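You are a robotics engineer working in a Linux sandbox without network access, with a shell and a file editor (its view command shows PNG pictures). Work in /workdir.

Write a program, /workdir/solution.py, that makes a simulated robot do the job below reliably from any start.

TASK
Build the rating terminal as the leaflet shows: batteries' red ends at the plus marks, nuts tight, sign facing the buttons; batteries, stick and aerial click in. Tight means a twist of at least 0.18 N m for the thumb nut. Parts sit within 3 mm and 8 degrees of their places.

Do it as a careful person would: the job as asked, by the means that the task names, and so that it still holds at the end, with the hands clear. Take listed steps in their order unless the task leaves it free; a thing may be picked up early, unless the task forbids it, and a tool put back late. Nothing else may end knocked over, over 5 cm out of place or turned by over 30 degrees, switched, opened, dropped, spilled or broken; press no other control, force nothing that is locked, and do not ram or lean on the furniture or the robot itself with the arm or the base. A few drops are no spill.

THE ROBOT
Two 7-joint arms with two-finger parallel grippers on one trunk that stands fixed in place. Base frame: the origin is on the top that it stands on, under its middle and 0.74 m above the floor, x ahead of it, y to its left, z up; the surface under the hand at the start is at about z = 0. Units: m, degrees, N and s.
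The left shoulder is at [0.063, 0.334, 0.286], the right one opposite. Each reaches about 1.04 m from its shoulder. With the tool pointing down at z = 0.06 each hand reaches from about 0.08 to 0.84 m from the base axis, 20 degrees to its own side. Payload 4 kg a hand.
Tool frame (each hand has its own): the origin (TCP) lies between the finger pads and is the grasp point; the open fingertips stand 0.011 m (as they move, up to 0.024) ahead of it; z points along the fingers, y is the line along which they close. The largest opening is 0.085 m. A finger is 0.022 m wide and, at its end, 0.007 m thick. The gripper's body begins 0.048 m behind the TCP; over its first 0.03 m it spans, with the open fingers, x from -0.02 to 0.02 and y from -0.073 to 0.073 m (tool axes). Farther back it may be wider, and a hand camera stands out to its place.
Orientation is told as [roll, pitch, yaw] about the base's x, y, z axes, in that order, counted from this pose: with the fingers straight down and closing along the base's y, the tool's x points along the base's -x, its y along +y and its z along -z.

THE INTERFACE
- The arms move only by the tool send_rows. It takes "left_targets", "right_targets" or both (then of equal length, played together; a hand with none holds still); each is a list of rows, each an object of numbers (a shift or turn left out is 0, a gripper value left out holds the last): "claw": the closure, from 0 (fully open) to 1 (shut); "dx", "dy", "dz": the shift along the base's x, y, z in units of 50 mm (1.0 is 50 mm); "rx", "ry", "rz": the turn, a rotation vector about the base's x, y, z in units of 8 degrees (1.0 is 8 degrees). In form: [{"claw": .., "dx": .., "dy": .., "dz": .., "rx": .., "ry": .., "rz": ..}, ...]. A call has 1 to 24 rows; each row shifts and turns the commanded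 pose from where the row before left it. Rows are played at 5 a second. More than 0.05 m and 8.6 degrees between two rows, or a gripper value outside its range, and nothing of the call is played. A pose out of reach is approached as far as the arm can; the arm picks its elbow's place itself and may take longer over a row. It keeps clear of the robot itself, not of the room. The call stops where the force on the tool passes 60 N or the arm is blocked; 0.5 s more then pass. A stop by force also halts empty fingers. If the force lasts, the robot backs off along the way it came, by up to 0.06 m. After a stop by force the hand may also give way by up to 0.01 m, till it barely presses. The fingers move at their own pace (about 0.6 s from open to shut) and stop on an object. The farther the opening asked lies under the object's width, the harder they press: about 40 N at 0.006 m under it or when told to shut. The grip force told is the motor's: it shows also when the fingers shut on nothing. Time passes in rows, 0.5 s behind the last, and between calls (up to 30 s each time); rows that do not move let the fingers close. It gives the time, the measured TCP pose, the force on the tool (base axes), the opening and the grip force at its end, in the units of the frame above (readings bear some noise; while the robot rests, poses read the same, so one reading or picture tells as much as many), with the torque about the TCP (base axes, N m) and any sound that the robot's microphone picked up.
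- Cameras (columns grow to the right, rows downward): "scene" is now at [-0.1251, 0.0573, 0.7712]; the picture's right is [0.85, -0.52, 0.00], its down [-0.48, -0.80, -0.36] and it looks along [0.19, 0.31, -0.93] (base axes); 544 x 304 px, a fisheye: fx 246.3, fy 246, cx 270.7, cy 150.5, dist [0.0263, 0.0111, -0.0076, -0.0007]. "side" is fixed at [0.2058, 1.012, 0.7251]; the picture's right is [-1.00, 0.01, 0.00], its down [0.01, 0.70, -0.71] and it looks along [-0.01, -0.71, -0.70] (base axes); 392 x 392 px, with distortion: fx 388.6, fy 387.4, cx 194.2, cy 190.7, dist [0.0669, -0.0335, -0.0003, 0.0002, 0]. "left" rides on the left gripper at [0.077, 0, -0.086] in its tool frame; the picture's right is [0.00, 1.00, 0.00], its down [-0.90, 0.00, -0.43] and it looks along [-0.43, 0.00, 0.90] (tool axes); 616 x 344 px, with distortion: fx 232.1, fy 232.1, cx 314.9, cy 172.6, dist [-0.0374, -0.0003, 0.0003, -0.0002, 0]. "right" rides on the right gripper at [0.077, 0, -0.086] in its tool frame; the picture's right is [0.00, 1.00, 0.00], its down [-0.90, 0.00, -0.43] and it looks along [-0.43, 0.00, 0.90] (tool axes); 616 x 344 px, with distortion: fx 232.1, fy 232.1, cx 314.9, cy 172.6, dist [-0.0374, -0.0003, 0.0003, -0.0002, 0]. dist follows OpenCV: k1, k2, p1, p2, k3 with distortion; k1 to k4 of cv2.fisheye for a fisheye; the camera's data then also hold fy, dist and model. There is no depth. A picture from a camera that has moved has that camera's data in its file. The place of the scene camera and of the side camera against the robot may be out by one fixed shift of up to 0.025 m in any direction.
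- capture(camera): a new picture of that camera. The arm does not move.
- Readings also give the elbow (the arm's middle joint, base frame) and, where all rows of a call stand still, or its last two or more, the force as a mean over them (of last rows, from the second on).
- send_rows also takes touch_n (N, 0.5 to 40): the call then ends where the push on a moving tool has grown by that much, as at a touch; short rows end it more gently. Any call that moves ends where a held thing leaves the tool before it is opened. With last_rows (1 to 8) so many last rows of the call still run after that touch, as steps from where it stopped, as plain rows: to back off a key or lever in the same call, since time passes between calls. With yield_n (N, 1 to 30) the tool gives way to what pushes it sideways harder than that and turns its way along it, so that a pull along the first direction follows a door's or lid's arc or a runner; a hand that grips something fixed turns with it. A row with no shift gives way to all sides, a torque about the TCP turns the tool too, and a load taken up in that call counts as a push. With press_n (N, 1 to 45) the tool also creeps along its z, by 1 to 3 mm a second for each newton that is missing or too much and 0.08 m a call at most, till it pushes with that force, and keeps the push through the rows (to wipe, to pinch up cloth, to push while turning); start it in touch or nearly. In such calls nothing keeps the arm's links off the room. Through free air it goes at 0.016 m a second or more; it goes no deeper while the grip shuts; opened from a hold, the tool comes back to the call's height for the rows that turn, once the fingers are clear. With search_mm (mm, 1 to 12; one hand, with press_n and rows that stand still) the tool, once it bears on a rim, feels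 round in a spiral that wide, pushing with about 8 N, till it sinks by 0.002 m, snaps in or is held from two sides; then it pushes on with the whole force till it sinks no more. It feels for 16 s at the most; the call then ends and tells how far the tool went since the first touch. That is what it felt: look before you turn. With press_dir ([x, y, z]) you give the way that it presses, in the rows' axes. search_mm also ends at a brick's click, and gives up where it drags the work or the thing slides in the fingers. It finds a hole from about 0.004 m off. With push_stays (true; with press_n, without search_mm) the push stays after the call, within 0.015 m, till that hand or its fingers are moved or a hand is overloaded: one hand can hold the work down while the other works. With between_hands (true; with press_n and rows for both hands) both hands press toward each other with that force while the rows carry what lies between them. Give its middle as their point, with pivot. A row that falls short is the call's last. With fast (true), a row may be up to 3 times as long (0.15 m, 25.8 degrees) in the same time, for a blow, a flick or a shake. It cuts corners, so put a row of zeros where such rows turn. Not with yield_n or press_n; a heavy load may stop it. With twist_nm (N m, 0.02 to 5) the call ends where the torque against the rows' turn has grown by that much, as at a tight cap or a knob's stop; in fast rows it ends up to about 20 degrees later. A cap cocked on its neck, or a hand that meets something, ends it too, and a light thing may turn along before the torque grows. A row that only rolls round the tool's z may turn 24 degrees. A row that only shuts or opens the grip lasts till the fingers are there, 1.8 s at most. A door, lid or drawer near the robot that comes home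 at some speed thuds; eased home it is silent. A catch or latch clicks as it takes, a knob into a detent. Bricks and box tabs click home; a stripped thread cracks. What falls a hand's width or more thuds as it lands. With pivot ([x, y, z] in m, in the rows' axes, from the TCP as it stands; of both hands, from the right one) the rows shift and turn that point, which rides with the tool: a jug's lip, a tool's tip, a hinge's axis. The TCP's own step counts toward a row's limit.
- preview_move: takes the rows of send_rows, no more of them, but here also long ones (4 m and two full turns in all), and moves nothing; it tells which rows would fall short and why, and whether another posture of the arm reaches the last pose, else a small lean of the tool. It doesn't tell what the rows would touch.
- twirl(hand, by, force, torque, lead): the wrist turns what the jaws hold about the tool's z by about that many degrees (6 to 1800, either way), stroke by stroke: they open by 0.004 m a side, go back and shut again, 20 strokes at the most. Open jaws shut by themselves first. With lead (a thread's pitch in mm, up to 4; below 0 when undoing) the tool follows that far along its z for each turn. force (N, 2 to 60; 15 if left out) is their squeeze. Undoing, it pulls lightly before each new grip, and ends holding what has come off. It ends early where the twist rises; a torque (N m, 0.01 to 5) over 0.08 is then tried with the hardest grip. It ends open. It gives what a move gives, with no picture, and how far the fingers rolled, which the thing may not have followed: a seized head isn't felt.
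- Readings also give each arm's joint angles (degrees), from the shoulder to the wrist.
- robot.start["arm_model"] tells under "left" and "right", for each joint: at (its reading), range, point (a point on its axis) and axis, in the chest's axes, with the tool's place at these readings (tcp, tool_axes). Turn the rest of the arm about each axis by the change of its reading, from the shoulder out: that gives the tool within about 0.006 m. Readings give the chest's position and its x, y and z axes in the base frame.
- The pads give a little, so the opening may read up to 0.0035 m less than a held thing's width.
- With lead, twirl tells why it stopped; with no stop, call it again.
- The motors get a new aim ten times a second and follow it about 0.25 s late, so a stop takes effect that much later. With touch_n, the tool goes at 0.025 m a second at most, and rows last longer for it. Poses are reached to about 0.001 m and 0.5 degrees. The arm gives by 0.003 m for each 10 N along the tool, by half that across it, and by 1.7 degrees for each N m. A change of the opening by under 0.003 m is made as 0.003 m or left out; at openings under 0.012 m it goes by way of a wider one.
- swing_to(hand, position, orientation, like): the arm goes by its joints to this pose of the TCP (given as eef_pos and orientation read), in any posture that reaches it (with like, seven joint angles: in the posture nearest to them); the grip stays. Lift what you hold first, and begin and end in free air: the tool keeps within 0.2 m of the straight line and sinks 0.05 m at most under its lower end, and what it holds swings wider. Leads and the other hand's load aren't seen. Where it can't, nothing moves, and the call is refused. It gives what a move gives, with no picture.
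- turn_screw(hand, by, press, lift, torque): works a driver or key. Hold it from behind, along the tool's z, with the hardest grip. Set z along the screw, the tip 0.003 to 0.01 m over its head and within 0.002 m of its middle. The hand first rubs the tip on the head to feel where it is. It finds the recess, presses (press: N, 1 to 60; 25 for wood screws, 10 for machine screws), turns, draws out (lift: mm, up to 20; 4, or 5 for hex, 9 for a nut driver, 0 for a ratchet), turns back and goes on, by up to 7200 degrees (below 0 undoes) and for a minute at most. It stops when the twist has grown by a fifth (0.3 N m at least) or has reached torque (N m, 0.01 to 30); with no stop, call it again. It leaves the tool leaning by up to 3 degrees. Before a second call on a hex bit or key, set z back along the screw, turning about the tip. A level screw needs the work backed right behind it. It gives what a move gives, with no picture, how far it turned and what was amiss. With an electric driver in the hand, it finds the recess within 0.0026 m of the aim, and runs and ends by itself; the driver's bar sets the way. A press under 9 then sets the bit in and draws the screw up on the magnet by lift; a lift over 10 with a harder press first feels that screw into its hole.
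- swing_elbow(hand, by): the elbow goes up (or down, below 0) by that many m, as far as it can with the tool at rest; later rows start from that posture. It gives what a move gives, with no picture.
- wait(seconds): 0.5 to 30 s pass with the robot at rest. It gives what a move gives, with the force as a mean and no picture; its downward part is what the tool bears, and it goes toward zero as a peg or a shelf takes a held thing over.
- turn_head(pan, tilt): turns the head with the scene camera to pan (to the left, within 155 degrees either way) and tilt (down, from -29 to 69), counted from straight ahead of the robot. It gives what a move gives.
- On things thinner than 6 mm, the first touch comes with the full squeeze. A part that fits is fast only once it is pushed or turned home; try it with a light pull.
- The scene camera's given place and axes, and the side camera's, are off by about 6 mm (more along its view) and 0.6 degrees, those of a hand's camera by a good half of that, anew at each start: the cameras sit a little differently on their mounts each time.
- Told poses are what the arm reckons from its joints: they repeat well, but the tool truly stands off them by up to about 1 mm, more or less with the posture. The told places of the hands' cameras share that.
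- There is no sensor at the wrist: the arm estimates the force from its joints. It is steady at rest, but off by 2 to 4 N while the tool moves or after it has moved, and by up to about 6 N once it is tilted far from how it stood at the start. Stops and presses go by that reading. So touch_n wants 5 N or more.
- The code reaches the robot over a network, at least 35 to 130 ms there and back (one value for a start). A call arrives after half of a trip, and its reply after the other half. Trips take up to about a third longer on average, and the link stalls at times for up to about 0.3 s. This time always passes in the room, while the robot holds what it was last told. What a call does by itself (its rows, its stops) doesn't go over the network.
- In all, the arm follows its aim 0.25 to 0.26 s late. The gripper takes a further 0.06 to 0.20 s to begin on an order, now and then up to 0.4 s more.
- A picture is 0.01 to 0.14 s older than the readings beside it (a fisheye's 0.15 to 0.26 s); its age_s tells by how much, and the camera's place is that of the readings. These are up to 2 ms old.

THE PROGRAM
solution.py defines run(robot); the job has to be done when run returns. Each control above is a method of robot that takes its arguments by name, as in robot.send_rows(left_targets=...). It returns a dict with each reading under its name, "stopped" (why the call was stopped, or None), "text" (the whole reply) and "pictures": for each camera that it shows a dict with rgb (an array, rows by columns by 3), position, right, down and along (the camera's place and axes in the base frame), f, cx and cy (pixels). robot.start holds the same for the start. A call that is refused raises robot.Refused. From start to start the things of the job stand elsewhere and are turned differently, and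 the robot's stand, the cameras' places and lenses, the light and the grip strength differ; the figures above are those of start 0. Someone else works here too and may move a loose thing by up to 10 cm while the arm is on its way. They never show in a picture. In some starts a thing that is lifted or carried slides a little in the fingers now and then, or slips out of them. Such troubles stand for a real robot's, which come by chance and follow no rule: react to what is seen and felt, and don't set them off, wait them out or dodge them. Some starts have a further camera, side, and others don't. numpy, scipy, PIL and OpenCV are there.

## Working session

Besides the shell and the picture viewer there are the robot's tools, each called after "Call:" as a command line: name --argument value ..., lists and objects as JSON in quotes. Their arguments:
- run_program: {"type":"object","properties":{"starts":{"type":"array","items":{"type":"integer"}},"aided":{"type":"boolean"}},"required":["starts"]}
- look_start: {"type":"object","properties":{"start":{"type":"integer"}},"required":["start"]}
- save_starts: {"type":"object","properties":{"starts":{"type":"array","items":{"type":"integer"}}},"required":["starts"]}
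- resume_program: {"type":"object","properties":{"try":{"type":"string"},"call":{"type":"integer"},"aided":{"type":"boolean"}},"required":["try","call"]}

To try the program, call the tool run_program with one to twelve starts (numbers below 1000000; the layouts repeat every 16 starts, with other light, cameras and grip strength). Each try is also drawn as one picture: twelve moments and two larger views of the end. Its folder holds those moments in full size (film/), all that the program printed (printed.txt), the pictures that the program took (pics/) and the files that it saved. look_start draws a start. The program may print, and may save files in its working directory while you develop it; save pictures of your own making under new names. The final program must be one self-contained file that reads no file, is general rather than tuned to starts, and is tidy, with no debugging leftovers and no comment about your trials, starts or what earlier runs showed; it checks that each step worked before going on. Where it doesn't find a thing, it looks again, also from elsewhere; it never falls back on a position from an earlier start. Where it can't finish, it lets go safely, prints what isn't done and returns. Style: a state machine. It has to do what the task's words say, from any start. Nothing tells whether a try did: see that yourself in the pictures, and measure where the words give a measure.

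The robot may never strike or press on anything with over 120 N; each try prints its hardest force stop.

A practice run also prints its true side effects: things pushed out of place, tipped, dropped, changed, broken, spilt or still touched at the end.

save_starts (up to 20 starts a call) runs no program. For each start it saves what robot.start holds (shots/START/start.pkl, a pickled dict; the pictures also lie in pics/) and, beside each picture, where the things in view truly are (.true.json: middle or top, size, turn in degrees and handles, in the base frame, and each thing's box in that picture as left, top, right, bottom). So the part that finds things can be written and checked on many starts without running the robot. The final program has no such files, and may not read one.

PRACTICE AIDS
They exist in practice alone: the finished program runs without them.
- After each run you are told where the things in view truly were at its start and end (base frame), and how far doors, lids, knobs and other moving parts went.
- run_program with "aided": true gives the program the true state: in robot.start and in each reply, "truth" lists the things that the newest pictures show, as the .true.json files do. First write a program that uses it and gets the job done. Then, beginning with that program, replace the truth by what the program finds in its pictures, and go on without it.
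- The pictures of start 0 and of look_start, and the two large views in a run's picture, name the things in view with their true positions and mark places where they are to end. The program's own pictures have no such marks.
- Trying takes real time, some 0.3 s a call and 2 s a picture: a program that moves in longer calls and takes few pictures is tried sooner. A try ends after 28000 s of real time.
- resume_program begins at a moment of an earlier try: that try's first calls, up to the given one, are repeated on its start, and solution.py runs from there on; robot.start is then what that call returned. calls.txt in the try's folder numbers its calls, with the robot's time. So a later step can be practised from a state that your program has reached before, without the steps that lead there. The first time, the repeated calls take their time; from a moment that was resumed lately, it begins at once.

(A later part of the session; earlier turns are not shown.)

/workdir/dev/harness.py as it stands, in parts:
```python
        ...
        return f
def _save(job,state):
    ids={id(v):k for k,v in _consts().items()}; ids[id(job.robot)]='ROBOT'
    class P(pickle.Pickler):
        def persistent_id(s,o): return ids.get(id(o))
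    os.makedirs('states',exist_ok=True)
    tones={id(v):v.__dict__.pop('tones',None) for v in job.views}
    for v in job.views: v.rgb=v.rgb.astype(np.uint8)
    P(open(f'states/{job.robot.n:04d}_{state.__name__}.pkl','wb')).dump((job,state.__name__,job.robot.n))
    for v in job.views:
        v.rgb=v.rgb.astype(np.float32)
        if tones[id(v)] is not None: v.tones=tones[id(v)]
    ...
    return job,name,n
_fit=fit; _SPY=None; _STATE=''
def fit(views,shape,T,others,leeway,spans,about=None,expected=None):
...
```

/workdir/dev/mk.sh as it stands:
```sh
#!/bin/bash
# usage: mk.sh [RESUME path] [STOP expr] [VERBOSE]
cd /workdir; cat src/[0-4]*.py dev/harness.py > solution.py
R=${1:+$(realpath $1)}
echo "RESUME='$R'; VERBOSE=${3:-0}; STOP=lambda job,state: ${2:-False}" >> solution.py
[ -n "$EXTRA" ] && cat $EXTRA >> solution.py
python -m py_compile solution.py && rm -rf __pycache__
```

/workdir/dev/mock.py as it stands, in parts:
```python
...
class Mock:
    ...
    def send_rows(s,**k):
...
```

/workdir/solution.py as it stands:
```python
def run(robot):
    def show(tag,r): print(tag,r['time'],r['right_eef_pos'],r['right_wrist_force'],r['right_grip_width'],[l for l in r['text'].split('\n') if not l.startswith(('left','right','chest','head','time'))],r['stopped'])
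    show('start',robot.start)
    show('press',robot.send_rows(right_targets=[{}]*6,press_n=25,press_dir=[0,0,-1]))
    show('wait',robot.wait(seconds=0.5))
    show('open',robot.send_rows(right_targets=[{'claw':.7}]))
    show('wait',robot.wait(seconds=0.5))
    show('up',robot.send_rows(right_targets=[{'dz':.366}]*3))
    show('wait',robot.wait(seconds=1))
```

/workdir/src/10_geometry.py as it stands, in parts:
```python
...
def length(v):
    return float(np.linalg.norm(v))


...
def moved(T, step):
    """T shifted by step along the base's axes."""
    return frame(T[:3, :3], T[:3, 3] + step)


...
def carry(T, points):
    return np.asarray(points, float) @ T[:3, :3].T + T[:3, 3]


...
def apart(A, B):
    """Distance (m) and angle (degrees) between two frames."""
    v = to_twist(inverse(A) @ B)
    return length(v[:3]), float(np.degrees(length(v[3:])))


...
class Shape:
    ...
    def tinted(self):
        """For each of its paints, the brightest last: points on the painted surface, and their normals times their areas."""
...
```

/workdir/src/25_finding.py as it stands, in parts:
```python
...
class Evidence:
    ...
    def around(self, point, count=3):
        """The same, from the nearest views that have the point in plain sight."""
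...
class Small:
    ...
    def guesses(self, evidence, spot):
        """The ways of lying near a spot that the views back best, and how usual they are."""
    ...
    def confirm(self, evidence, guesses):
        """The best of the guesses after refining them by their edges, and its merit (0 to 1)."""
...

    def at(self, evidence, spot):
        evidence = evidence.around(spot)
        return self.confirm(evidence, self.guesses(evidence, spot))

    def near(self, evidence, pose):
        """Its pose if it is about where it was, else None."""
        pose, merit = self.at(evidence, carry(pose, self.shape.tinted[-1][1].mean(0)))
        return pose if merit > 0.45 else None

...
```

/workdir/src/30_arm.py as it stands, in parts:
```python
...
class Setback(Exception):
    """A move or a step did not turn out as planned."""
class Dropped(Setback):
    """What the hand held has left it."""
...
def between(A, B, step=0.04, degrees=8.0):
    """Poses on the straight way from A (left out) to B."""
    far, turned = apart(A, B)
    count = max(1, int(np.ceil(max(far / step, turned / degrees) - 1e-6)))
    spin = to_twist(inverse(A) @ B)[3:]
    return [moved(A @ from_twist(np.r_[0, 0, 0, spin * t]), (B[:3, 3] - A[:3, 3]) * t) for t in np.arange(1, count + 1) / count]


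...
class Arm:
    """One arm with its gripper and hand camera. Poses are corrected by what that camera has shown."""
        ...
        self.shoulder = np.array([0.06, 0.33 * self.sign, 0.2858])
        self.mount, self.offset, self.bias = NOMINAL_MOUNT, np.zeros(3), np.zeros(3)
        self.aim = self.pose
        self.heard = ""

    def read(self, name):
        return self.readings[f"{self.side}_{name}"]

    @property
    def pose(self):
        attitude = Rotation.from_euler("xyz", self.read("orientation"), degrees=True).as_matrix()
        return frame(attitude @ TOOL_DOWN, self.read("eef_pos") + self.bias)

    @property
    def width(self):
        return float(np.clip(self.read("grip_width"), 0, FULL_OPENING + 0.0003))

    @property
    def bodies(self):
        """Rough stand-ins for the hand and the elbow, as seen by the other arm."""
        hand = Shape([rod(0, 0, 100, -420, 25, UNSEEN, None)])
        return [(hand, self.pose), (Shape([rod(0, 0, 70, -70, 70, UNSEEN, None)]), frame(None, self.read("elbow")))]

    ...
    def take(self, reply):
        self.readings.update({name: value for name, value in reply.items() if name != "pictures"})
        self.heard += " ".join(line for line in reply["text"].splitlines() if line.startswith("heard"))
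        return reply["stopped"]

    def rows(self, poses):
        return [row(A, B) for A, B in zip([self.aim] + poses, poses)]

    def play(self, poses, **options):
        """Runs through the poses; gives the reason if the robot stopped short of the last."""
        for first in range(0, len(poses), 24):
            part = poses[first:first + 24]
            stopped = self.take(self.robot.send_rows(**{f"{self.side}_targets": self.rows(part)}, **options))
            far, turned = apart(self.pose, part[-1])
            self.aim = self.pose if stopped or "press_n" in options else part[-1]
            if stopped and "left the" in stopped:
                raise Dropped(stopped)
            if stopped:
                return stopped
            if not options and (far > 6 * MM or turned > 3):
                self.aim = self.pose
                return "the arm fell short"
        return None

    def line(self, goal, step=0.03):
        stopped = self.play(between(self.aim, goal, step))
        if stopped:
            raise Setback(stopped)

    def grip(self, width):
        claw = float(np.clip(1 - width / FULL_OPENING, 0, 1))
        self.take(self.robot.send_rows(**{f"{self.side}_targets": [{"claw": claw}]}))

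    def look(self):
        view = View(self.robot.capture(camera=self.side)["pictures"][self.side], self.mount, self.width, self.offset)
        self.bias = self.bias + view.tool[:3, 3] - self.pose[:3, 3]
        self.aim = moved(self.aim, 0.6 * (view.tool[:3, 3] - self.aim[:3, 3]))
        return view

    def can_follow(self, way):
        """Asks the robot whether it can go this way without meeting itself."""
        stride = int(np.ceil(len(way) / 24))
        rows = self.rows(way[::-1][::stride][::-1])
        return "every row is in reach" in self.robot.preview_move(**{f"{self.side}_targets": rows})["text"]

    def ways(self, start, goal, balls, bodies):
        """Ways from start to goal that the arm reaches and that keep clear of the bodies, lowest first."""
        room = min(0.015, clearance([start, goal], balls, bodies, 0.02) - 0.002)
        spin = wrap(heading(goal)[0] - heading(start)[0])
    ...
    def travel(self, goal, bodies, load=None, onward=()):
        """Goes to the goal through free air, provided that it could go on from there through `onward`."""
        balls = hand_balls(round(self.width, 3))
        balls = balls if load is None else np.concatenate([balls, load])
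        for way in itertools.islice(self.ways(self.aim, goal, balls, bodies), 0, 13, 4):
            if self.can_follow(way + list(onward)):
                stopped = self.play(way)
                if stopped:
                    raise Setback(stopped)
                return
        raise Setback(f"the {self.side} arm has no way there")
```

```bash
cd /workdir; cat src/40_job.py; cat dev/st.py dev/mock.py; ls runs runs/012_start0 runs/012_start0/states
```

```text
# --------------------------------------------------------------------------- the job

class Job:
    """The state machine: each state is a method that does one step and gives the next state."""

    PATIENCE = 9

    def __init__(self, robot):
        self.robot = robot
        readings = dict(robot.start)
        self.left, self.right = self.arms = [Arm(robot, readings, side) for side in ("left", "right")]
        self.case, self.tray = Thing("case", CASE_FINDER), Thing("tray", TRAY_FINDER)
        self.parts = parts_list(self.case)
        self.things = [self.tray, self.case] + self.parts
        self.furniture, self.table, self.right_end = [(TRUNK, np.eye(4))], np.ones(GRID.shape[:2], bool), -0.38
        self.views = []
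        self.part = self.move = self.arm = self.held = None

    # ---- what is where

    def bodies(self, *without):
        return self.furniture + [(thing.shape, thing.pose) for thing in self.things if thing.pose is not None and thing not in without]

    def other(self, arm):
        return self.right if arm is self.left else self.left

    def set_case(self, pose):
        self.case.pose = level(*pose[:2, 3], 0, yaw_of(pose))
        for thing in self.parts:
            if thing.fitted:
                thing.pose = self.case.pose @ thing.seat

    def look(self, arm):
        view = arm.look()
        view.side, view.other_arm = arm.side, self.other(arm).bodies
        return view

    def search(self, thing, views, where):
        """Looks for a thing in the views: at its place in the tray, if it has one, and then anywhere."""
        evidence = Evidence(views, self.bodies(thing))
        if thing.home is not None and self.tray.pose is not None:
            home = self.tray.pose @ thing.home
            pose, merit = thing.finder.confirm(evidence.around(carry(home, thing.shape.middle)), [(home, 1)])
            if merit > 0.35:
                return pose
        return thing.finder.find(evidence, where)

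    # ---- moving about

    def parking(self, arm):
        return pointing((0.24, 0.66, 0.33), 240) if arm is self.left else pointing((0.36, max(-0.36, self.right_end + 0.26), 0.33), 190)

    def go(self, arm, goal, onward=()):
        """Takes an arm to the goal with what it holds, once the other is out of the way."""
        other = self.other(arm)
        if apart(other.aim, self.parking(other))[0] > 0.02:
            other.travel(self.parking(other), self.bodies() + arm.bodies)
        carrying = arm is self.arm and self.held is not None
        load = self.part.shape.balls(12 * MM) if carrying else None
        if carrying:
            load[:, :3] = carry(self.held, load[:, :3])
        arm.travel(goal, self.bodies(*[self.part] * carrying) + other.bodies, load, onward)

    def reachable(self, arm, poses):
        """Those of the poses that the arm reaches with room to spare, easiest first."""
        strains, balls = arm.strain(poses), hand_balls(round(arm.width, 3))
        return [poses[k] for k in np.argsort(strains.round(1), kind="stable")
                if strains[k] < np.inf and clearance([poses[k]], balls, self.bodies(), 0.02) >= 0.02]

    # ---- the states

    def rise(self):
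        for arm in self.arms:
            x, _, z = arm.pose[:3, 3]
            arm.line(moved(arm.aim, (min(0, 0.42 - x), 0, 0.34 - z)), 0.045)
        return self.survey

    def survey(self):
        """Pictures of the whole table from both hands."""
        self.views = []
        for arm, places in ((self.right, [(0.33, 0.06), (0.2, -0.02), (0.33, -0.12), (0.33, -0.34)]),
                            (self.left, [(0.33, 0.66), (0.33, 0.45), (0.33, 0.24), (0.18, 0.16)])):
            arm.grip(FULL_OPENING)
            for x, y in places:
                if y < -0.3:
                    self.right_end = table_ends(Evidence(self.views, self.furniture))[0]
                self.go(arm, pointing((x, max(y, self.right_end + 0.26), 0.3), 180, 12))
                self.views.append(self.look(arm))
        return self.find_setting

    def find_setting(self):
        """Finds the table's ends, the large things and the leaflet."""
        right_end, left_end = table_ends(Evidence(self.views, self.furniture))
        self.table = (GRID[..., 1] > right_end + 0.01) & (GRID[..., 1] < left_end - 0.01)
        self.furniture.append((WALL, shift(0, right_end, 0)))
        for thing in self.things:
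            if isinstance(thing.finder, Flat):
                thing.pose = self.search(thing, self.views, self.table)
        leaflet = find_leaflet(Evidence(self.views, self.bodies()), self.table)
        if leaflet is not None:
            self.furniture.append((LEAFLET, leaflet))
        return self.calibrate

    def calibrate(self):
        """Finds how each camera sits on its hand, from views of the case all round."""
        for arm in self.arms:
            views = []
            for yaw, opening in ((100, 0.085), (180, 0.03), (260, 0.06), (340, 0.015)):
                away = self.case.pose[:3, 3] - arm.shoulder
                yaw += np.degrees(np.arctan2(away[1], away[0])) - 40
                poses = [moved(pointing(self.case.pose[:3, 3], yaw, pitch) @ shift(0.02, 0, -far), out * unit(away * (1, 1, 0)))
                         for far in (0.14, 0.18) for pitch in (0, -15, 15) for out in (0, -0.05, 0.05, -0.1, 0.1)]
                arm.grip(opening)
                self.go(arm, self.reachable(arm, poses)[0])
                views.append(self.look(arm))
            arm.mount, pose = calibrate(views, CASE, self.case.pose, self.furniture)
            arm.offset = arm.offset - pose[2, 3] * EZ
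            self.set_case(pose)
            for view in self.views + views:
                if view.side == arm.side:
                    view.mount, view.offset = arm.mount, arm.offset
        self.read_marks(views)
        return self.find_parts

    def read_marks(self, views):
        """Turns each battery's seat so that its red end lies at the bay's plus mark."""
        spots = np.array([(x, y, 0) for x in range(-3, 4) for y in range(-3, 4)]) * MM
        for battery in self.parts[:len(BAYS)]:
            redness = 0
            for side, view in itertools.product(SIDES, views):
                pixels = view.project(carry(self.case.pose, spots + (battery.seat[0, 3] + side * MARK_X * MM, MARK_Y * MM, FLOOR * MM)))
                colours = view.sample(pixels[None])[0]
                redness += side * np.clip(colours[:, 0] - colours[:, 1], 0, None) @ view.inside(pixels, 1)
            battery.seat = frame(turn(EY, np.copysign(90, redness))[:3, :3], battery.seat[:3, 3])

    def find_parts(self):
        for thing in self.things:
            if isinstance(thing.finder, Flat) and thing.pose is not None and thing is not self.case:
                thing.pose = thing.finder.refine(Evidence(self.views, self.bodies(thing)), thing.pose)[0]
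        for thing in sorted(self.parts, key=lambda thing: (thing.home is None, "button" not in thing.name)):
            if thing.pose is None:
                thing.pose = self.search(thing, self.views, self.table)
        return self.choose

    def choose(self):
        self.part = next((thing for thing in self.parts if not thing.fitted), None)
        return self.finish if self.part is None else self.approach

    def plan(self):
        thing = self.part
        bodies, whim = self.bodies(thing), 0.7 * thing.tries
        source = Grasps(thing.kind, thing.pose, self.arms, bodies, 1, whim)
        return best_move(source, Grasps(thing.kind, self.case.pose @ thing.seat, self.arms, bodies, 2.5, whim))

    def approach(self):
        """Looks at the part from beside and from above its grasp."""
        self.move = self.plan()
        arm, grasp = self.arm, _ = self.move.arm, self.move.pick
        grasp = self.move.pick
        arm.grip(max(grasp.opening, 0.04))
        asides = [backed(grasp.tool, 0.1) @ shift(x, side * y, 0) for x, y in ((0, 0.08), (-0.03, 0.05)) for side in SIDES]
        self.views = []
        for pose in self.reachable(arm, asides)[:1] + [backed(grasp.tool, HOVER)]:
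            self.go(arm, pose)
            self.views.append(self.look(arm))
        self.part.pose = self.part.finder.near(Evidence(self.views, self.bodies(self.part)), self.part.pose)
        return self.pick

    def pick(self):
        thing = self.part
        self.move = self.plan()
        arm, grasp = self.move.arm, self.move.pick
        self.arm = arm
        arm.grip(grasp.opening)
        self.go(arm, backed(grasp.tool, HOVER))
        arm.line(backed(grasp.tool, 0.03))
        stopped = arm.play(between(arm.aim, grasp.tool, 0.005), touch_n=9)
        if stopped:
            raise Setback(stopped)
        arm.grip(0)
        if abs(arm.width - self.move.hold.width) > 3.5 * MM:
            raise Setback("missed")
        self.held = inverse(arm.pose) @ thing.pose
        self.held[1, 3] = (inverse(grasp.tool) @ thing.pose)[1, 3]
        arm.line(moved(arm.aim, 0.02 * EZ), 0.007)
        arm.line(moved(arm.aim, 0.03 * EZ))
        return self.bring

    def placing(self, goal, height):
        return moved(goal @ self.move.place.spin @ inverse(self.move.pick.spin) @ inverse(self.held), height * EZ)

    def bring(self):
        self.go(self.arm, self.placing(self.move.goal, self.part.kind.depth + 0.025))
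        return self.align

    def align(self):
        thing, arm = self.part, self.arm
        for height in (0.008, 0.002):
            view = self.look(arm)
            about = frame(view.tool[:3, :3], carry(view.tool, (0, 0, fingertip(arm.width) - 5 * MM)))
            pose, quality = fit([view], thing.shape, view.tool @ self.held, self.bodies(thing), slack((2, 0.5, 1), (0.7, 3, 1)),
                                (6, 5, 4, 3, 3, 2, 2, 1.5), about)
            self.held = inverse(view.tool) @ pose
            guide = thing.guide
            others = self.bodies(thing, guide) + [(thing.shape, pose)]
            seen, quality = fit([view], guide.shape, guide.pose, others, slack((3, 3, 0.7), (0.2, 0.2, 1.5)), (9, 7, 5, 4, 3, 2, 2, 1.5))
            seen = seen if guide is self.case else seen @ inverse(guide.seat)
            self.set_case(seen)
            self.goal = seen @ thing.seat
            arm.line(self.placing(self.goal, thing.kind.depth + height), 0.008)
        return self.insert

    def short(self):
        """How far the held part stands above its seat."""
        return (self.arm.pose @ self.held)[2, 3] - self.goal[2, 3]

    def insert(self):
        arm, kind = self.arm, self.part.kind
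        arm.play(between(arm.aim, self.placing(self.goal, -0.003), 0.0015), touch_n=6)
        if self.short() > max(kind.depth - 2.5 * MM, 0) and self.part.name != "thumb nut":
            arm.play([arm.aim] * 3, press_n=max(kind.push, 10), search_mm=3, press_dir=[0, 0, -1])
        if kind.push:
            arm.play([arm.aim] * 6, press_n=kind.push, press_dir=[0, 0, -1])
        return self.tighten if self.part.name == "thumb nut" else self.release

    def tighten(self):
        arm = self.arm
        for _ in range(4):
            reply = self.robot.twirl(hand=arm.side, by=1440, force=25, torque=0.3, lead=1.0)
            arm.take(reply)
            if "turned" not in reply["text"]:
                break
        arm.aim = arm.pose
        return self.release

    def release(self):
        arm = self.arm
        arm.grip(self.move.place.opening)
        self.held = None
        arm.line(backed(arm.aim, HOVER), 0.02)
        self.part.fitted = True
        self.set_case(self.case.pose)
        self.look(arm)
        return self.choose

    def finish(self):
        self.go(self.left, self.parking(self.left))
        return None

    def run(self):
        state = self.rise
        while state is not None:
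            state = state()


def run(robot):
    Job(robot).run()
# load a saved state offline:  job=load('runs/012_start0', 74)
import glob,sys,os
_cwd=os.getcwd(); os.makedirs('/tmp/st',exist_ok=True); os.chdir('/tmp/st'); __name__='dev'
for f in sorted(glob.glob('/workdir/src/*.py'))+['/workdir/dev/harness.py']: exec(compile(open(f).read(),f,'exec'))
os.chdir('/workdir'); sys.path.insert(0,'dev'); from mont import mont
import json
fit=_fit
def load(run,n,name=''):
    job=_load(sorted(glob.glob(f'{glob.glob("runs/"+run+"*")[0]}/states/{n:04d}_{name}*'))[-1],None)[0]
    for a,b in zip(job.parts,parts_list(job.case)): a.kind,a.finder,a.shape,a.home=b.kind,b.finder,b.shape,b.home; a.seat[:3,3]=b.seat[:3,3]
    return job
def pic(run,n,job,w=None):
    f=glob.glob(f'{glob.glob("runs/"+run+"*")[0]}/pics/{n:03d}_*.png')[0]; p=json.load(open(f[:-3]+'json')); p['rgb']=cv2.imread(f)[:,:,::-1].copy()
    a=job.left if 'left' in f else job.right; v=View(p,a.mount,a.width if w is None else w,a.offset); return v
def overlay(v,items,others=(),s=3,size=None,centre=None):
    im=cv2.resize(np.clip(v.rgb,0,255).astype(np.uint8)[:,:,::-1],None,fx=s,fy=s,interpolation=cv2.INTER_CUBIC).copy()
    for (sh,T),col in zip(items,[(255,0,255),(0,255,0),(255,255,0),(0,255,255)]*9):
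        e=Edges(v,sh,T,[b for b in list(others)+list(items) if b[1] is not T]+v.hiding)
        for p in v.project(carry(T,e.points)): cv2.circle(im,tuple(np.round((p*s+(s-1)/2)*8).astype(int)),7,col,-1,cv2.LINE_AA,3)
    if size:
        c=v.project(carry(items[0][1],items[0][0].middle) if centre is None else centre)*s; im=cv2.getRectSubPix(im,(size*s,size*s),(float(round(c[0])),float(round(c[1]))))
    return im
# crude kinematic stand-in for the robot, to catch program errors offline
import sys,os,runpy
exec(open('/workdir/dev/p1.py').read().split("if __name__")[0])
class Refused(Exception): pass
class Mock:
    Refused=Refused
    def __init__(s,i):
        s.case,s.parts,s.tray=scene(i); s0=pickle.load(open(f'/workdir/shots/{i}/start.pkl','rb')); s.pic=s0['pictures']['left']; s.t=0
        s.T={h:pointing(s0[h+'_eef_pos'],0) for h in('left','right')}; s.w={h:.085 for h in s.T}; s.hold={}; s.start=s.reply(); s.n=0; s.events={}
        s.rays=None
    def reply(s,stopped=None,text='every row is in reach'):
        r=dict(time=s.t,stopped=stopped,text=text+'\n'+(stopped or ''),pictures={})
        for h,T in s.T.items():
            r.update({h+'_eef_pos':list(T[:3,3]),h+'_orientation':list(Rotation.from_matrix(T[:3,:3]@TOOL_DOWN).as_euler('xyz',degrees=True)),h+'_grip_width':s.w[h],h+'_grasp_force':0,h+'_wrist_force':[0,0,0],h+'_torque':[0,0,0],h+'_elbow':[0.1,.33 if h=='left' else -.33,.7],h+'_joint angles':[0]*7})
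        return r
    def preview_move(s,**k): return s.reply()
    def wait(s,**k): return s.reply()
    def floor(s,p):
        for q in parts_list(s.case):
            g=s.case.pose@q.seat
            if q.name==p.name and length((g-p.pose)[:2,3])<.004: return g[2,3]-p.pose[2,3]
        return levels([(TRAY,s.tray)],p.pose[:3,3])[0]-carry(p.pose,p.shape.corners)[:,2].min()
    def send_rows(s,**k):
        h='left' if 'left_targets' in k else 'right'; text=''; stopped=None
        for r in k[h+'_targets']:
            s.t+=.2; T=s.T[h]; g=lambda *a:np.array([r.get(x,0) for x in a],float)
            assert length(g('dx','dy','dz'))<=(3 if k.get('fast') else 1) and length(g('rx','ry','rz'))<=(3.2 if k.get('fast') else 1.075) or (length(g('rx','ry','rz'))<=3 and abs(unit(g('rx','ry','rz'))@T[:3,2])>.999),r
            s.T[h]=frame(Rotation.from_rotvec(g('rx','ry','rz')*8,degrees=True).as_matrix()@T[:3,:3],T[:3,3]+g('dx','dy','dz')*.05-(.003*EZ if 'press_n' in k else 0))
            if h in s.hold:
                p,H=s.hold[h]; p.pose=s.T[h]@H; d=s.floor(p)
                if d>1e-4 and ('touch_n' in k or 'press_n' in k):
                    s.T[h]=moved(s.T[h],d*EZ); p.pose=s.T[h]@H; text='heard: snap'
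                    if 'touch_n' in k: stopped='changed by as much as was asked'; break
            if 'claw' in r:
                w=(1-r['claw'])*.085
                if w>s.w[h]: s.hold.pop(h,None)
                else:
                    for p in s.parts:
                        q=carry(inverse(s.T[h])@p.pose,p.shape.balls(.002)[:,:3]); q=q[(abs(q[:,0])<.011)&(q[:,2]<fingertip(w+.02))&(q[:,2]>-.015)&(abs(q[:,1])<s.w[h]/2+.001)]
                        if len(q) and np.ptp(q[:,1])>w:
                            w=np.ptp(q[:,1]); H=inverse(s.T[h])@p.pose; H[1,3]-=(q[:,1].max()+q[:,1].min())/2; s.hold[h]=(p,H); p.pose=s.T[h]@H
                s.w[h]=w
        s.n+=1
        if s.n in s.events: stopped=s.events[s.n](s,h) or stopped
        return s.reply(stopped,text)
    def twirl(s,**k): s.hold.clear(); s.w[k['hand']]+=.008; return s.reply(text='twist')
    def capture(s,camera):
        C=s.T[camera]@NOMINAL_MOUNT; p=dict(s.pic,position=C[:3,3],right=C[:3,0],down=C[:3,1],along=C[:3,2]); v=View(p,NOMINAL_MOUNT,s.w[camera])
        if s.rays is None: s.rays=v.rays(np.stack(np.meshgrid(np.arange(616.),np.arange(344.)),-1).reshape(-1,2))@C[:3,:3]
        b=[(TRUNK,np.eye(4)),(TRAY,s.tray),(CASE,s.case.pose),(Shape([box(0,-100,3000,200,0,1500,WHITE)]),shift(0,-.55,0)),(Shape([box(0,100,3000,200,0,1,GREY)]),shift(0,.95,0)),
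           (Shape([box(0,95,430,190,0,20,WHITE)]),level(.5,.2,0,-88)),(finger_shape(s.w[camera],True),s.T[camera])]+[(q.shape,q.pose) for q in s.parts]
        b+=[(Shape([patch(x+20,16,2.6,9,FLOOR,(235,60,50)) for x in BAYS]),s.case.pose)]
        p['rgb']=cv2.GaussianBlur(cast(b,C[:3,3],s.rays@C[:3,:3].T)[1].reshape(344,616,3),(0,0),.8).astype(np.uint8)
        r=s.reply(); r['pictures']={camera:p}; return r
if __name__=='__main__':
    os.makedirs('/tmp/mock',exist_ok=True); os.chdir('/tmp/mock'); m=Mock(int(sys.argv[1]))
    if sys.argv[2:]: exec(sys.argv[2])
    runpy.run_path('/workdir/solution.py')['run'](m)
runs:
002_start13
003_start0
004_start0
005_start0
006_start0
007_start0
008_start0
009_start16
009_start22
010_start33
010_start34
010_start35
010_start36
010_start37
010_start39
010_start40
011_start0
012_start0
013_start0

runs/012_start0:
calls.txt
film
film.png
log.txt
pics
printed.txt
solution.py
states

runs/012_start0/states:
0000_rise.pkl
0002_survey.pkl
0032_calibrate.pkl
0032_find_setting.pkl
0066_approach.pkl
0066_choose.pkl
0066_find_parts.pkl
0074_pick.pkl
0082_bring.pkl
0084_align.pkl
0088_insert.pkl
0090_release.pkl
```

```bash
cd /workdir; cat runs/013_start0/printed.txt | cut -c1-400 | head -40; cat runs/013_start0/log.txt | cut -c1-300 | head -30; tail -30 runs/013_start0/solution.py; cat runs/012_start0/log.txt | cut -c1-250 | tail -22; tail -12 runs/012_start0/calls.txt | cut -c1-300
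```

```text
start 128.3 [0.3132, 0.3493, 0.0467] [0.1, 0.7, -0.1] 0.0139 ["stopped in row 8 (right hand): the force on the tool changed by as much as was asked; the commanded pose now lies on the row's line, as far along as the tool got"] stopped in row 8 (right hand): the force on the tool changed by as much as was asked; the commanded pose now lies on the row's line, as far along as the tool got
press 130.2 [0.3133, 0.3493, 0.0412] [-5.5, -9.4, 24.0] 0.0139 ['heard: snap'] None
wait 131.3 [0.3134, 0.3493, 0.0412] [-5.7, -9.9, 24.0] 0.0139 [] None
open 132.8 [0.3134, 0.349, 0.041] [-0.5, 0.8, -1.0] 0.0257 [] None
wait 133.9 [0.3134, 0.3491, 0.0412] [-0.4, 0.8, -0.9] 0.0257 [] None
up 135.2 [0.3137, 0.3482, 0.0777] [0.7, 0.2, -1.2] 0.0257 [] None
wait 136.8 [0.3136, 0.3481, 0.077] [0.3, 0.0, -1.1] 0.0257 [] None
def run(robot):
    def show(tag,r): print(tag,r['time'],r['right_eef_pos'],r['right_wrist_force'],r['right_grip_width'],[l for l in r['text'].split('\n') if not l.startswith(('left','right','chest','head','time'))],r['stopped'])
    show('start',robot.start)
    show('press',robot.send_rows(right_targets=[{}]*6,press_n=25,press_dir=[0,0,-1]))
    show('wait',robot.wait(seconds=0.5))
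    show('open',robot.send_rows(right_targets=[{'claw':.7}]))
    show('wait',robot.wait(seconds=0.5))
    show('up',robot.send_rows(right_targets=[{'dz':.366}]*3))
    show('wait',robot.wait(seconds=1))
   #79 117.8 r 6 {'touch_n': 9} p [134.  246.2  29. ] F [0.0, -2.5, -2.3] M [0.2, 0.19, -0.34] w 0.0264 0.1 right joints allow a turn about the tool's z of: [120.0, -130.0]
   #80 118.9 r 1 {} p [134.1 246.4  30. ] F [0.6, -2.0, -2.5] M [0.26, 0.23, -0.23] w 0.0139 40.2 right joints allow a turn about the tool's z of: [120.0, -130.0]
   #81 120.1 r 3 {} p [134.7 246.6  49.6] F [-0.2, -0.2, -1.7] M [-0.19, 0.07, -0.19] w 0.0139 39.9 right joints allow a turn about the tool's z of: [110.0, -130.0]
   #82 121.1 r 1 {} p [134.3 246.4  80.6] F [0.2, -0.2, -0.4] M [-0.11, -0.01, -0.13] w 0.0139 39.6 right joints allow a turn about the tool's z of: [100.0, -130.0]
[82 t=121.1] bring battery 
     move right cost 2.2 tilt 17,15 open 26,26 [   0.66   54.59 -129.41]
   #84 123.3 r 7 {} p [314.1 344.2  75.1] F [0.1, 0.9, -1.2] M [-0.31, 0.07, -0.12] w 0.0139 39.9 right joints allow a turn about the tool's z of: [60.0, -320.0]
[84 t=123.3] align battery 
     fit#85 held q=0.35 d [ 0.99  0.05 -0.38] [0.03 0.27 0.26]
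     fit#85 guide q=0.92 d [ 0.51 -0.1   0.39] [-0.01  0.16  0.02]
   #86 124.9 r 3 {} p [314.1 345.3  58.1] F [1.6, 1.7, -1.4] M [-0.46, 0.25, -0.12] w 0.0139 40.1 right joints allow a turn about the tool's z of: [60.0, -320.0]
     fit#87 held q=0.76 d [ 2.5  -0.02 -0.19] [-0.02 -1.34 -0.2 ]
     fit#87 guide q=0.91 d [-0.23  0.31  0.39] [ 0.03  0.22 -0.02]
   #88 126.2 r 1 {} p [314.  347.8  51.9] F [1.5, -0.3, -2.1] M [-0.07, 0.22, -0.07] w 0.0139 39.4 right joints allow a turn about the tool's z of: [60.0, -320.0]
[88 t=126.2] insert battery 
     short 8.4
   #89 128.3 r 8 {'touch_n': 6} p [313.1 349.3  46.6] F [0.1, 0.7, -0.1] M [-0.13, 0.09, -0.08] w 0.0139 39.6 right joints allow a turn about the tool's z of: [60.0, -320.0] stopped in row 8 (right hand): the force on the tool changed by as much as w
   #90 130.2 r 6 {'press_n': 25} p [313.3 349.3  41.3] F [-5.7, -9.9, 24.5] M [-0.33, 0.06, -0.1] w 0.0139 39.7 right joints allow a turn about the tool's z of: [60.0, -320.0] heard: snap
[90 t=130.2] release battery 
     short -2.2
   #91 131.7 r 1 {} p [313.3 349.   41.1] F [-0.3, 0.7, -0.8] M [-0.28, 0.01, -0.07] w 0.0257 0.0 right joints allow a turn about the tool's z of: [60.0, -320.0]
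   #92 132.9 r 3 {} p [313.8 348.2  77.6] F [-1.1, 0.3, -1.9] M [-0.09, -0.2, -0.17] w 0.0257 0.1 right joints allow a turn about the tool's z of: [60.0, -320.0]
81 120.1 s send_rows
82 121.1 s send_rows
83 121.3 s preview_move
84 123.3 s send_rows
85 123.5 s capture
86 124.9 s send_rows
87 125.0 s capture
88 126.2 s send_rows
89 128.3 s send_rows
90 130.2 s send_rows
91 131.7 s send_rows
92 132.9 s send_rowscat: runs/013_start0/log.txt: No such file or directory
```

```bash
cd /workdir; cat > solution.py <<'E'
def run(robot):
    def show(tag,r): print(tag,r['time'],r['right_eef_pos'],r['right_wrist_force'],r['right_grip_width'],[l[:200] for l in r['text'].split('\n') if not l.startswith(('left','right','chest','head','time','truth'))])
    show('press',robot.send_rows(right_targets=[{}]*6,press_n=25,press_dir=[0,0,-1]))
    show('zero',robot.send_rows(right_targets=[{}]))
    show('up2',robot.send_rows(right_targets=[{'dz':.04}]))
    show('up2',robot.send_rows(right_targets=[{'dz':.04}]))
    show('open',robot.send_rows(right_targets=[{'claw':.7}]))
    for i in range(5): show('up5',robot.send_rows(right_targets=[{'dz':.1}]))
    show('up 3x5',robot.send_rows(right_targets=[{'dz':.1}]*3))
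E
```

```text
(no output)
```

Call:
resume_program --try "012_start0" --call 89

```text
start 0: the program ran to its end; ended at 140 s after 11 calls; force stops 0; side effects: none; picture: runs/014_start0/film.png
truly, at the start (base frame, m): terminal case middle [0.303, 0.271, 0.022], turned -71.0 degrees; switch board middle [0.373, 0.579, 0.02], turned -92.0 degrees; face plate middle [0.183, 0.601, 0.024], turned -153.0 degrees; one-star button middle [0.114, -0.076, 0.015], turned -27.0 degrees; two-star button middle [0.145, 0.188, 0.015], turned 175.0 degrees; three-star button middle [0.215, -0.125, 0.02], turned -90.0 degrees; four-star button middle [0.087, 0.032, 0.015], turned 72.0 degrees; five-star button middle [0.215, -0.025, 0.02], turned -90.0 degrees; counter sign middle [0.38, -0.025, 0.05], turned -90.0 degrees; battery middle [0.138, 0.246, 0.007], turned -24.0 degrees; battery middle [0.397, 0.06, 0.019], turned 98.0 degrees; battery middle [0.194, -0.188, 0.007], turned -90.0 degrees; thumb nut middle [0.281, 0.02, 0.019], turned -9.0 degrees; thumb nut middle [0.296, -0.053, 0.019], turned -127.0 degrees; memory stick middle [0.37, 0.065, 0.025], turned -90.0 degrees; aerial middle [0.37, -0.115, 0.052], turned -90.0 degrees
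truly, at the end (base frame, m): terminal case middle [0.303, 0.271, 0.022], turned -71.0 degrees; switch board middle [0.373, 0.579, 0.02], turned -92.0 degrees; face plate middle [0.183, 0.601, 0.024], turned -153.0 degrees; one-star button middle [0.114, -0.076, 0.015], turned -27.0 degrees; two-star button middle [0.145, 0.188, 0.015], turned 175.0 degrees; three-star button middle [0.215, -0.125, 0.02], turned -90.0 degrees; four-star button middle [0.087, 0.032, 0.015], turned 72.0 degrees; five-star button middle [0.215, -0.025, 0.02], turned -90.0 degrees; counter sign middle [0.38, -0.025, 0.05], turned -90.0 degrees; battery middle [0.315, 0.346, 0.019], turned -71.0 degrees; battery middle [0.194, -0.188, 0.007], turned -90.0 degrees; thumb nut middle [0.281, 0.02, 0.019], turned -9.0 degrees; thumb nut middle [0.296, -0.053, 0.019], turned -127.0 degrees; plate rest middle [0.288, 0.581, 0.007], turned -92.0 degrees; leaflet middle [0.556, 0.175, 0.133], turned -82.0 degrees; parts holder middle [0.295, -0.025, 0.015], turned -90.0 degrees
press 130.2 [0.3133, 0.3493, 0.0412] [-5.5, -9.4, 24.0] 0.0139 ['heard: snap']
zero 131.0 [0.3134, 0.3493, 0.0412] [-5.5, -9.8, 23.6] 0.0139 []
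up2 131.9 [0.3134, 0.3492, 0.0412] [-4.9, -8.3, 21.2] 0.0139 []
up2 132.7 [0.3134, 0.3492, 0.0412] [-4.3, -7.2, 18.6] 0.0139 []
open 134.2 [0.3134, 0.349, 0.0409] [-0.5, 0.4, -1.0] 0.0257 []
up5 135.0 [0.3135, 0.3494, 0.0337] [-1.0, -0.6, 1.3] 0.0257 []
up5 135.9 [0.313, 0.3483, 0.0353] [0.1, -0.1, -2.4] 0.0257 []
up5 136.7 [0.314, 0.3488, 0.041] [0.2, 0.0, -2.6] 0.0257 []
up5 137.6 [0.3141, 0.3484, 0.0462] [0.9, -0.9, -2.3] 0.0257 []
up5 138.4 [0.3137, 0.348, 0.0518] [0.5, -0.3, -1.1] 0.0257 []
up 3x5 139.7 [0.314, 0.3485, 0.0663] [-0.6, -0.9, 0.1] 0.0257 []
```

```bash
cd /workdir
python - <<'E'
import re
p='src/30_arm.py'; s=open(p).read()
a=s.index('    def play(self'); b=s.index('    def grip(self')
s=s[:a]+'''    def play(self, poses, **options):
        """Runs through the poses; gives the reason if the robot stopped short of the last."""
        for first in range(0, len(poses), 24):
            part = poses[first:first + 24]
            stopped = self.take(self.robot.send_rows(**{f"{self.side}_targets": self.rows(part)}, **options))
            self.aim = self.pose if stopped or "press_n" in options else part[-1]
            if stopped and "left the" in stopped:
                raise Dropped(stopped)
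            if stopped:
                return stopped
        return None

    def follow(self, way):
        """Goes a way through free air, and makes up for a shortfall at its end."""
        for _ in range(3):
            stopped = self.play(way)
            far, turned = apart(self.pose, way[-1])
            if not stopped and far < 2.5 * MM and turned < 1.5:
                return
            self.aim = self.pose
            if stopped or far > 0.04 or length(self.force) > 12:
                break
            way = between(self.aim, way[-1])
        raise Setback(stopped or f"the {self.side} arm fell short")

    def line(self, goal, step=0.03):
        self.follow(between(self.aim, goal, step))

    def press(self, newtons, rows=5, **options):
        self.play([self.aim] * rows, press_n=newtons, press_dir=[0, 0, -1], **options)

    def ease(self):
        """Takes the push off what the hand bears on."""
        for _ in range(6):
            if self.force[2] < 6:
                break
            self.play([moved(self.aim, (self.force[2] - 2) / 3 * MM * EZ)])
            self.aim = self.pose

'''+s[b:]
s=s.replace('''                stopped = self.play(way)
                if stopped:
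                    raise Setback(stopped)
                return
''','''                self.follow(way)
                return
''')
s=s.replace('''    @property
    def bodies(self):
        """Rough''','''    @property
    def force(self):
        return np.array(self.read("wrist_force"))

    @property
    def bodies(self):
        """Rough''')
open(p,'w').write(s)
p='src/40_job.py'; s=open(p).read()
s=s.replace('''            arm.play([arm.aim] * 3, press_n=max(kind.push, 10), search_mm=3, press_dir=[0, 0, -1])
        if kind.push:
            arm.play([arm.aim] * 6, press_n=kind.push, press_dir=[0, 0, -1])
''','''            arm.press(max(kind.push, 10), 3, search_mm=3)
        if kind.push:
            arm.press(kind.push)
        arm.ease()
''')
open(p,'w').write(s)
p='src/25_finding.py'; s=open(p).read()
s=s.replace('''    def at(self, evidence, spot):
        evidence = evidence.around(spot)
        return self.confirm(evidence, self.guesses(evidence, spot))
''','''    def at(self, evidence, spot, *more):
        evidence = evidence.around(spot)
        return self.confirm(evidence, self.guesses(evidence, spot) + list(more))
''').replace("carry(pose, self.shape.tinted[-1][1].mean(0)))\n        return pose if merit > 0.45","carry(pose, self.shape.tinted[-1][1].mean(0)), (pose, 0.9))\n        return pose if merit > 0.45")
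open(p,'w').write(s)
E
sed -i 's/def _save(job,state):/def _save(job,state):\n    if state.__name__ not in SAVE: return/' dev/harness.py
sed -i "s/^_fit=fit; _SPY=None/SAVE=('survey','calibrate','find_parts','choose','pick','align','insert','tighten','release','finish','inspect','recover')\n_fit=fit; _SPY=None/" dev/harness.py
dev/mk.sh runs/012_start0/states/0066_choose.pkl "state.__name__=='tighten'"; df -h /workdir | tail -1; du -sh runs
```

```text
/dev/vda        252G  2.0G   80G   3% /
327M	runs
```

Call:
resume_program --try "012_start0" --call 66 --aided true

```text
start 0: the program crashed; ended at 242 s after 130 calls; force stops 0; side effects: none; picture: runs/015_start0/film.png
truly, at the start (base frame, m): terminal case middle [0.303, 0.271, 0.022], turned -71.0 degrees; switch board middle [0.373, 0.579, 0.02], turned -92.0 degrees; face plate middle [0.183, 0.601, 0.024], turned -153.0 degrees; one-star button middle [0.114, -0.076, 0.015], turned -27.0 degrees; two-star button middle [0.145, 0.188, 0.015], turned 175.0 degrees; three-star button middle [0.215, -0.125, 0.02], turned -90.0 degrees; four-star button middle [0.087, 0.032, 0.015], turned 72.0 degrees; five-star button middle [0.215, -0.025, 0.02], turned -90.0 degrees; counter sign middle [0.38, -0.025, 0.05], turned -90.0 degrees; battery middle [0.138, 0.246, 0.007], turned -24.0 degrees; battery middle [0.397, 0.06, 0.019], turned 98.0 degrees; battery middle [0.194, -0.188, 0.007], turned -90.0 degrees; thumb nut middle [0.281, 0.02, 0.019], turned -9.0 degrees; thumb nut middle [0.296, -0.053, 0.019], turned -127.0 degrees; memory stick middle [0.37, 0.065, 0.025], turned -90.0 degrees; aerial middle [0.37, -0.115, 0.052], turned -90.0 degrees
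truly, at the end (base frame, m): terminal case middle [0.303, 0.272, 0.022], turned -71.0 degrees; switch board middle [0.269, 0.26, 0.023], turned 110.0 degrees; face plate middle [0.183, 0.601, 0.024], turned -153.0 degrees; one-star button middle [0.114, -0.076, 0.015], turned -27.0 degrees; two-star button middle [0.145, 0.188, 0.015], turned 175.0 degrees; three-star button middle [0.215, -0.125, 0.02], turned -90.0 degrees; four-star button middle [0.087, 0.032, 0.015], turned 72.0 degrees; five-star button middle [0.215, -0.025, 0.02], turned -90.0 degrees; counter sign middle [0.38, -0.025, 0.05], turned -90.0 degrees; battery middle [0.315, 0.347, 0.019], turned -71.0 degrees; battery middle [0.359, 0.22, 0.019], turned -71.0 degrees; battery middle [0.337, 0.283, 0.019], turned -72.0 degrees; thumb nut middle [0.281, 0.02, 0.019], turned -9.0 degrees; thumb nut middle [0.296, -0.053, 0.019], turned -127.0 degrees; memory stick middle [0.37, 0.065, 0.025], turned -90.0 degrees; aerial middle [0.37, -0.115, 0.052], turned -90.0 degrees
Traceback (most recent call last):
  File "solution.py", line 1599, in run
    state=job.step(state) if hasattr(job,'step') else state()
                                                      ~~~~~^^
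  File "solution.py", line 1426, in pick
    arm, grasp = self.move.arm, self.move.pick
                 ^^^^^^^^^^^^^
AttributeError: 'NoneType' object has no attribute 'arm'
```

```bash
cd /workdir; cut -c1-220 runs/015_start0/log.txt | grep -v "choose\|\] pick" | tail -70; ls runs/015_start0/states runs/015_start0/pics | tr '\n' ' '
```

```text
[66 t=80.1] approach battery [137.14 244.47   6.13] tip89 | battery [0.9 1.5 0.9] t100
   #80 96.8 r 1 {} z 28.2 F [1.0, -1.9, -1.9] w 0.0139 39.6
[82 t=98.9] bring battery 
     move right cost 1.3 tilt 14,15 open 26,26 [   0.66   54.39 -129.36]
[84 t=101.4] align battery 
     fit#85 held q=0.85 d [-1.38  0.1   1.03] [ 0.04 -1.34  0.38]
     fit#85 guide q=0.90 d [0.2  0.35 0.32] [-0.    0.26  0.01]
     fit#87 held q=0.80 d [ 0.32  0.01 -0.65] [-0.02 -0.6  -0.13]
     fit#87 guide q=0.91 d [ 0.24 -0.12  0.43] [ 0.04  0.19 -0.  ]
[88 t=104.0] insert battery 
     short 9.5
   #89 106.4 r 8 {'touch_n': 6} z 44.5 F [-1.1, 0.3, -0.2] w 0.0139 39.9 stopped in row 8 (right hand): TOUCH
   #90 108.0 r 5 {'press_n': 25} z 38.6 F [-5.8, -11.0, 22.5] w 0.0139 39.4 heard: snap
[93 t=110.6] release battery 
     short -2.8
[97 t=114.1] approach battery [ 192.44 -188.36    6.35] tip90 | battery [1.6 0.4 0.6] t0
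   #113 135.4 l 1 {} z 26.1 F [1.0, 0.9, 0.4] w 0.0139 39.8
[115 t=137.5] bring battery 
     move left cost 1.1 tilt 1,0 open 26,26 [  0.29  14.07 -61.27]
[117 t=142.0] align battery 
     fit#118 held q=0.73 d [-1.05  0.4  -0.49] [ 0.02 -3.96 -1.61]
     fit#118 guide q=0.88 d [ 1.86 -0.86  0.47] [0.16 0.04 0.  ]
     fit#120 held q=0.79 d [ 1.79  0.14 -2.59] [ 0.01 -0.09 -0.36]
     fit#120 guide q=0.88 d [ 0.19 -0.1   0.49] [0.16 0.06 0.02]
[121 t=144.9] insert battery 
     short 8.7
   #122 146.8 l 8 {'touch_n': 6} z 41.7 F [-1.8, -0.9, -0.3] w 0.0139 40.1 stopped in row 6 (left hand): TOUCH
   #123 148.5 l 5 {'press_n': 25} z 38.3 F [-4.8, -1.7, 22.1] w 0.0139 39.4 heard: snap
[124 t=149.3] release battery 
     short 0.0
[127 t=152.0] approach battery [394.97  59.58  17.94] tip90 | battery [2.  0.4 1.1] t0
   #142 171.1 r 1 {} z 36.9 F [1.2, 2.3, -1.7] w 0.0139 39.4
[144 t=173.2] bring battery 
     move right cost 6.2 tilt 15,0 open 20,26 [ 0.63 58.83 47.64]
[147 t=181.3] align battery 
     fit#148 held q=0.88 d [-0.68 -0.11  1.09] [ 0.   -3.83 -0.13]
     fit#148 guide q=0.95 d [-1.68  0.25  0.33] [-0.12  0.11 -0.05]
     fit#150 held q=0.84 d [-0.38  0.01  0.48] [-0.01 -0.23  0.09]
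     fit#150 guide q=0.93 d [-0.15  0.08  0.58] [-0.07 -0.04  0.01]
[151 t=184.8] insert battery 
     short 9.2
   #152 187.0 r 8 {'touch_n': 6} z 42.7 F [0.1, 0.1, -2.6] w 0.0139 40.2 stopped in row 8 (right hand): TOUCH
   #153 188.6 r 5 {'press_n': 25} z 36.7 F [-3.4, -9.7, 21.2] w 0.0139 39.6 heard: snap
[156 t=191.2] release battery 
     short -5.2
[159 t=194.1] approach switch board [373.12 577.86  17.7 ] tip0 | switch board [-0.1  1.1  2.3] t0
   #174 212.3 l 1 {} z 44.2 F [0.2, -0.9, 1.9] w 0.018 39.4
[176 t=214.4] bring switch board 
     move left cost 1.0 tilt 15,15 open 30,30 [  0.28  25.36 -17.58]
[178 t=220.4] align switch board 
     fit#179 held q=0.36 d [ 1.18 -0.48 -0.45] [ 1.34 -0.39 -0.19]
     fit#179 guide q=0.93 d [1.7  0.38 0.28] [-0.22  0.23  0.07]
     fit#181 held q=0.37 d [ 0.28  0.23 -0.38] [ 0.59 -0.08 -0.7 ]
     fit#181 guide q=0.92 d [0.13 0.4  0.43] [-0.21  0.18  0.02]
[182 t=223.3] insert switch board 
     short 10.0
   #183 224.6 l 9 {'touch_n': 6} z 52.0 F [0.1, -0.3, -0.1] w 0.018 39.5 stopped in row 3 (left hand): TOUCH
   #184 229.2 l 3 {'press_n': 10, 'search_mm': 3} z 47.1 F [-0.5, 0.6, 1.9] w 0.018 39.5 the left tool went since the first touch: [-0.0026, -0.0004, -0.0051] stopped in row 3 (left hand): it sank and bears again, or is 
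[184 t=229.2] release switch board 
     short 4.7
[187 t=231.5] approach red button [114.12 -77.    16.09] tip1 | one-star button [-0.1  1.  -1.1] t0
runs/015_start0/pics: 079_right.json 079_right.png 085_right.json 085_right.png 088_right.json 088_right.png 101_right.json 101_right.png 103_right.json 103_right.png 115_right.json 115_right.png 124_left.json 124_left.png 127_left.json 127_left.png 140_left.json 140_left.png 142_left.json 142_left.png 150_left.json 150_left.png 157_right.json 157_right.png 160_right.json 160_right.png 174_right.json 174_right.png 176_right.json 176_right.png 186_right.json 186_right.png 193_left.json 193_left.png 196_left.json 196_left.png 208_left.json 208_left.png 210_left.json 210_left.png 217_left.json 217_left.png 224_right.json 224_right.png 227_right.json 227_right.png  runs/015_start0/states: 0066_choose.pkl 0074_pick.pkl 0084_align.pkl 0088_insert.pkl 0093_release.pkl 0097_choose.pkl 0107_pick.pkl 0117_align.pkl 0121_insert.pkl 0124_release.pkl 0127_choose.pkl 0136_pick.pkl 0147_align.pkl 0151_insert.pkl 0156_release.pkl 0159_choose.pkl 0168_pick.pkl 0178_align.pkl 0182_insert.pkl 0184_release.pkl 0187_choose.pkl 0196_pick.pkl 
```

```bash
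cd /workdir; grep -n capture runs/015_start0/calls.txt | tail -22 | tr '\n' ';'; tail -3 runs/015_start0/calls.txt; ls runs/012_start0/pics/*.png | xargs -n1 basename | tr '\n' ' '; grep capture runs/012_start0/calls.txt | cut -d' ' -f1| tr '\n' ' '; cat runs/015_start0/printed.txt | head; grep -A3 "#184" runs/015_start0/log.txt | head -1
```

```text
71:71 88.7 s capture;74:74 90.3 s capture;85:85 101.5 s capture;87:87 102.9 s capture;97:97 114.3 s capture;104:104 127.6 s capture;107:107 129.2 s capture;118:118 142.1 s capture;120:120 143.7 s capture;127:127 152.2 s capture;133:133 162.3 s capture;136:136 163.8 s capture;148:148 181.5 s capture;150:150 183.8 s capture;159:159 194.2 s capture;165:165 202.2 s capture;168:168 203.8 s capture;179:179 220.6 s capture;181:181 222.2 s capture;187:187 231.7 s capture;193:193 240.0 s capture;196:196 241.5 s capture;194 240.1 s preview_move
195 241.4 s send_rows
196 241.5 s capture
000_left.png 000_right.png 000_scene.png 000_side.png 010_right.png 013_right.png 016_right.png 020_right.png 026_left.png 030_left.png 033_left.png 037_left.png 042_left.png 047_left.png 052_left.png 056_left.png 064_right.png 068_right.png 073_right.png 078_right.png 085_right.png 088_right.png 101_right.png 103_right.png 8 11 14 17 23 26 29 32 36 40 44 48 54 58 62 66 71 74 85 87 Traceback (most recent call last):
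  File "<frozen runpy>", line 203, in _run_module_as_main
  File "<frozen runpy>", line 88, in _run_code
  File "solution.py", line 1599, in run
    state=job.step(state) if hasattr(job,'step') else state()
                                                      ~~~~~^^
  File "solution.py", line 1426, in pick
    arm, grasp = self.move.arm, self.move.pick
   #184 229.2 l 3 {'press_n': 10, 'search_mm': 3} z 47.1 F [-0.5, 0.6, 1.9] w 0.018 39.5 the left tool went since the first touch: [-0.0026, -0.0004, -0.0051] stopped in row 3 (left hand): it sank and bears again, or is held from two sides; the commanded pose is now the measured one
```

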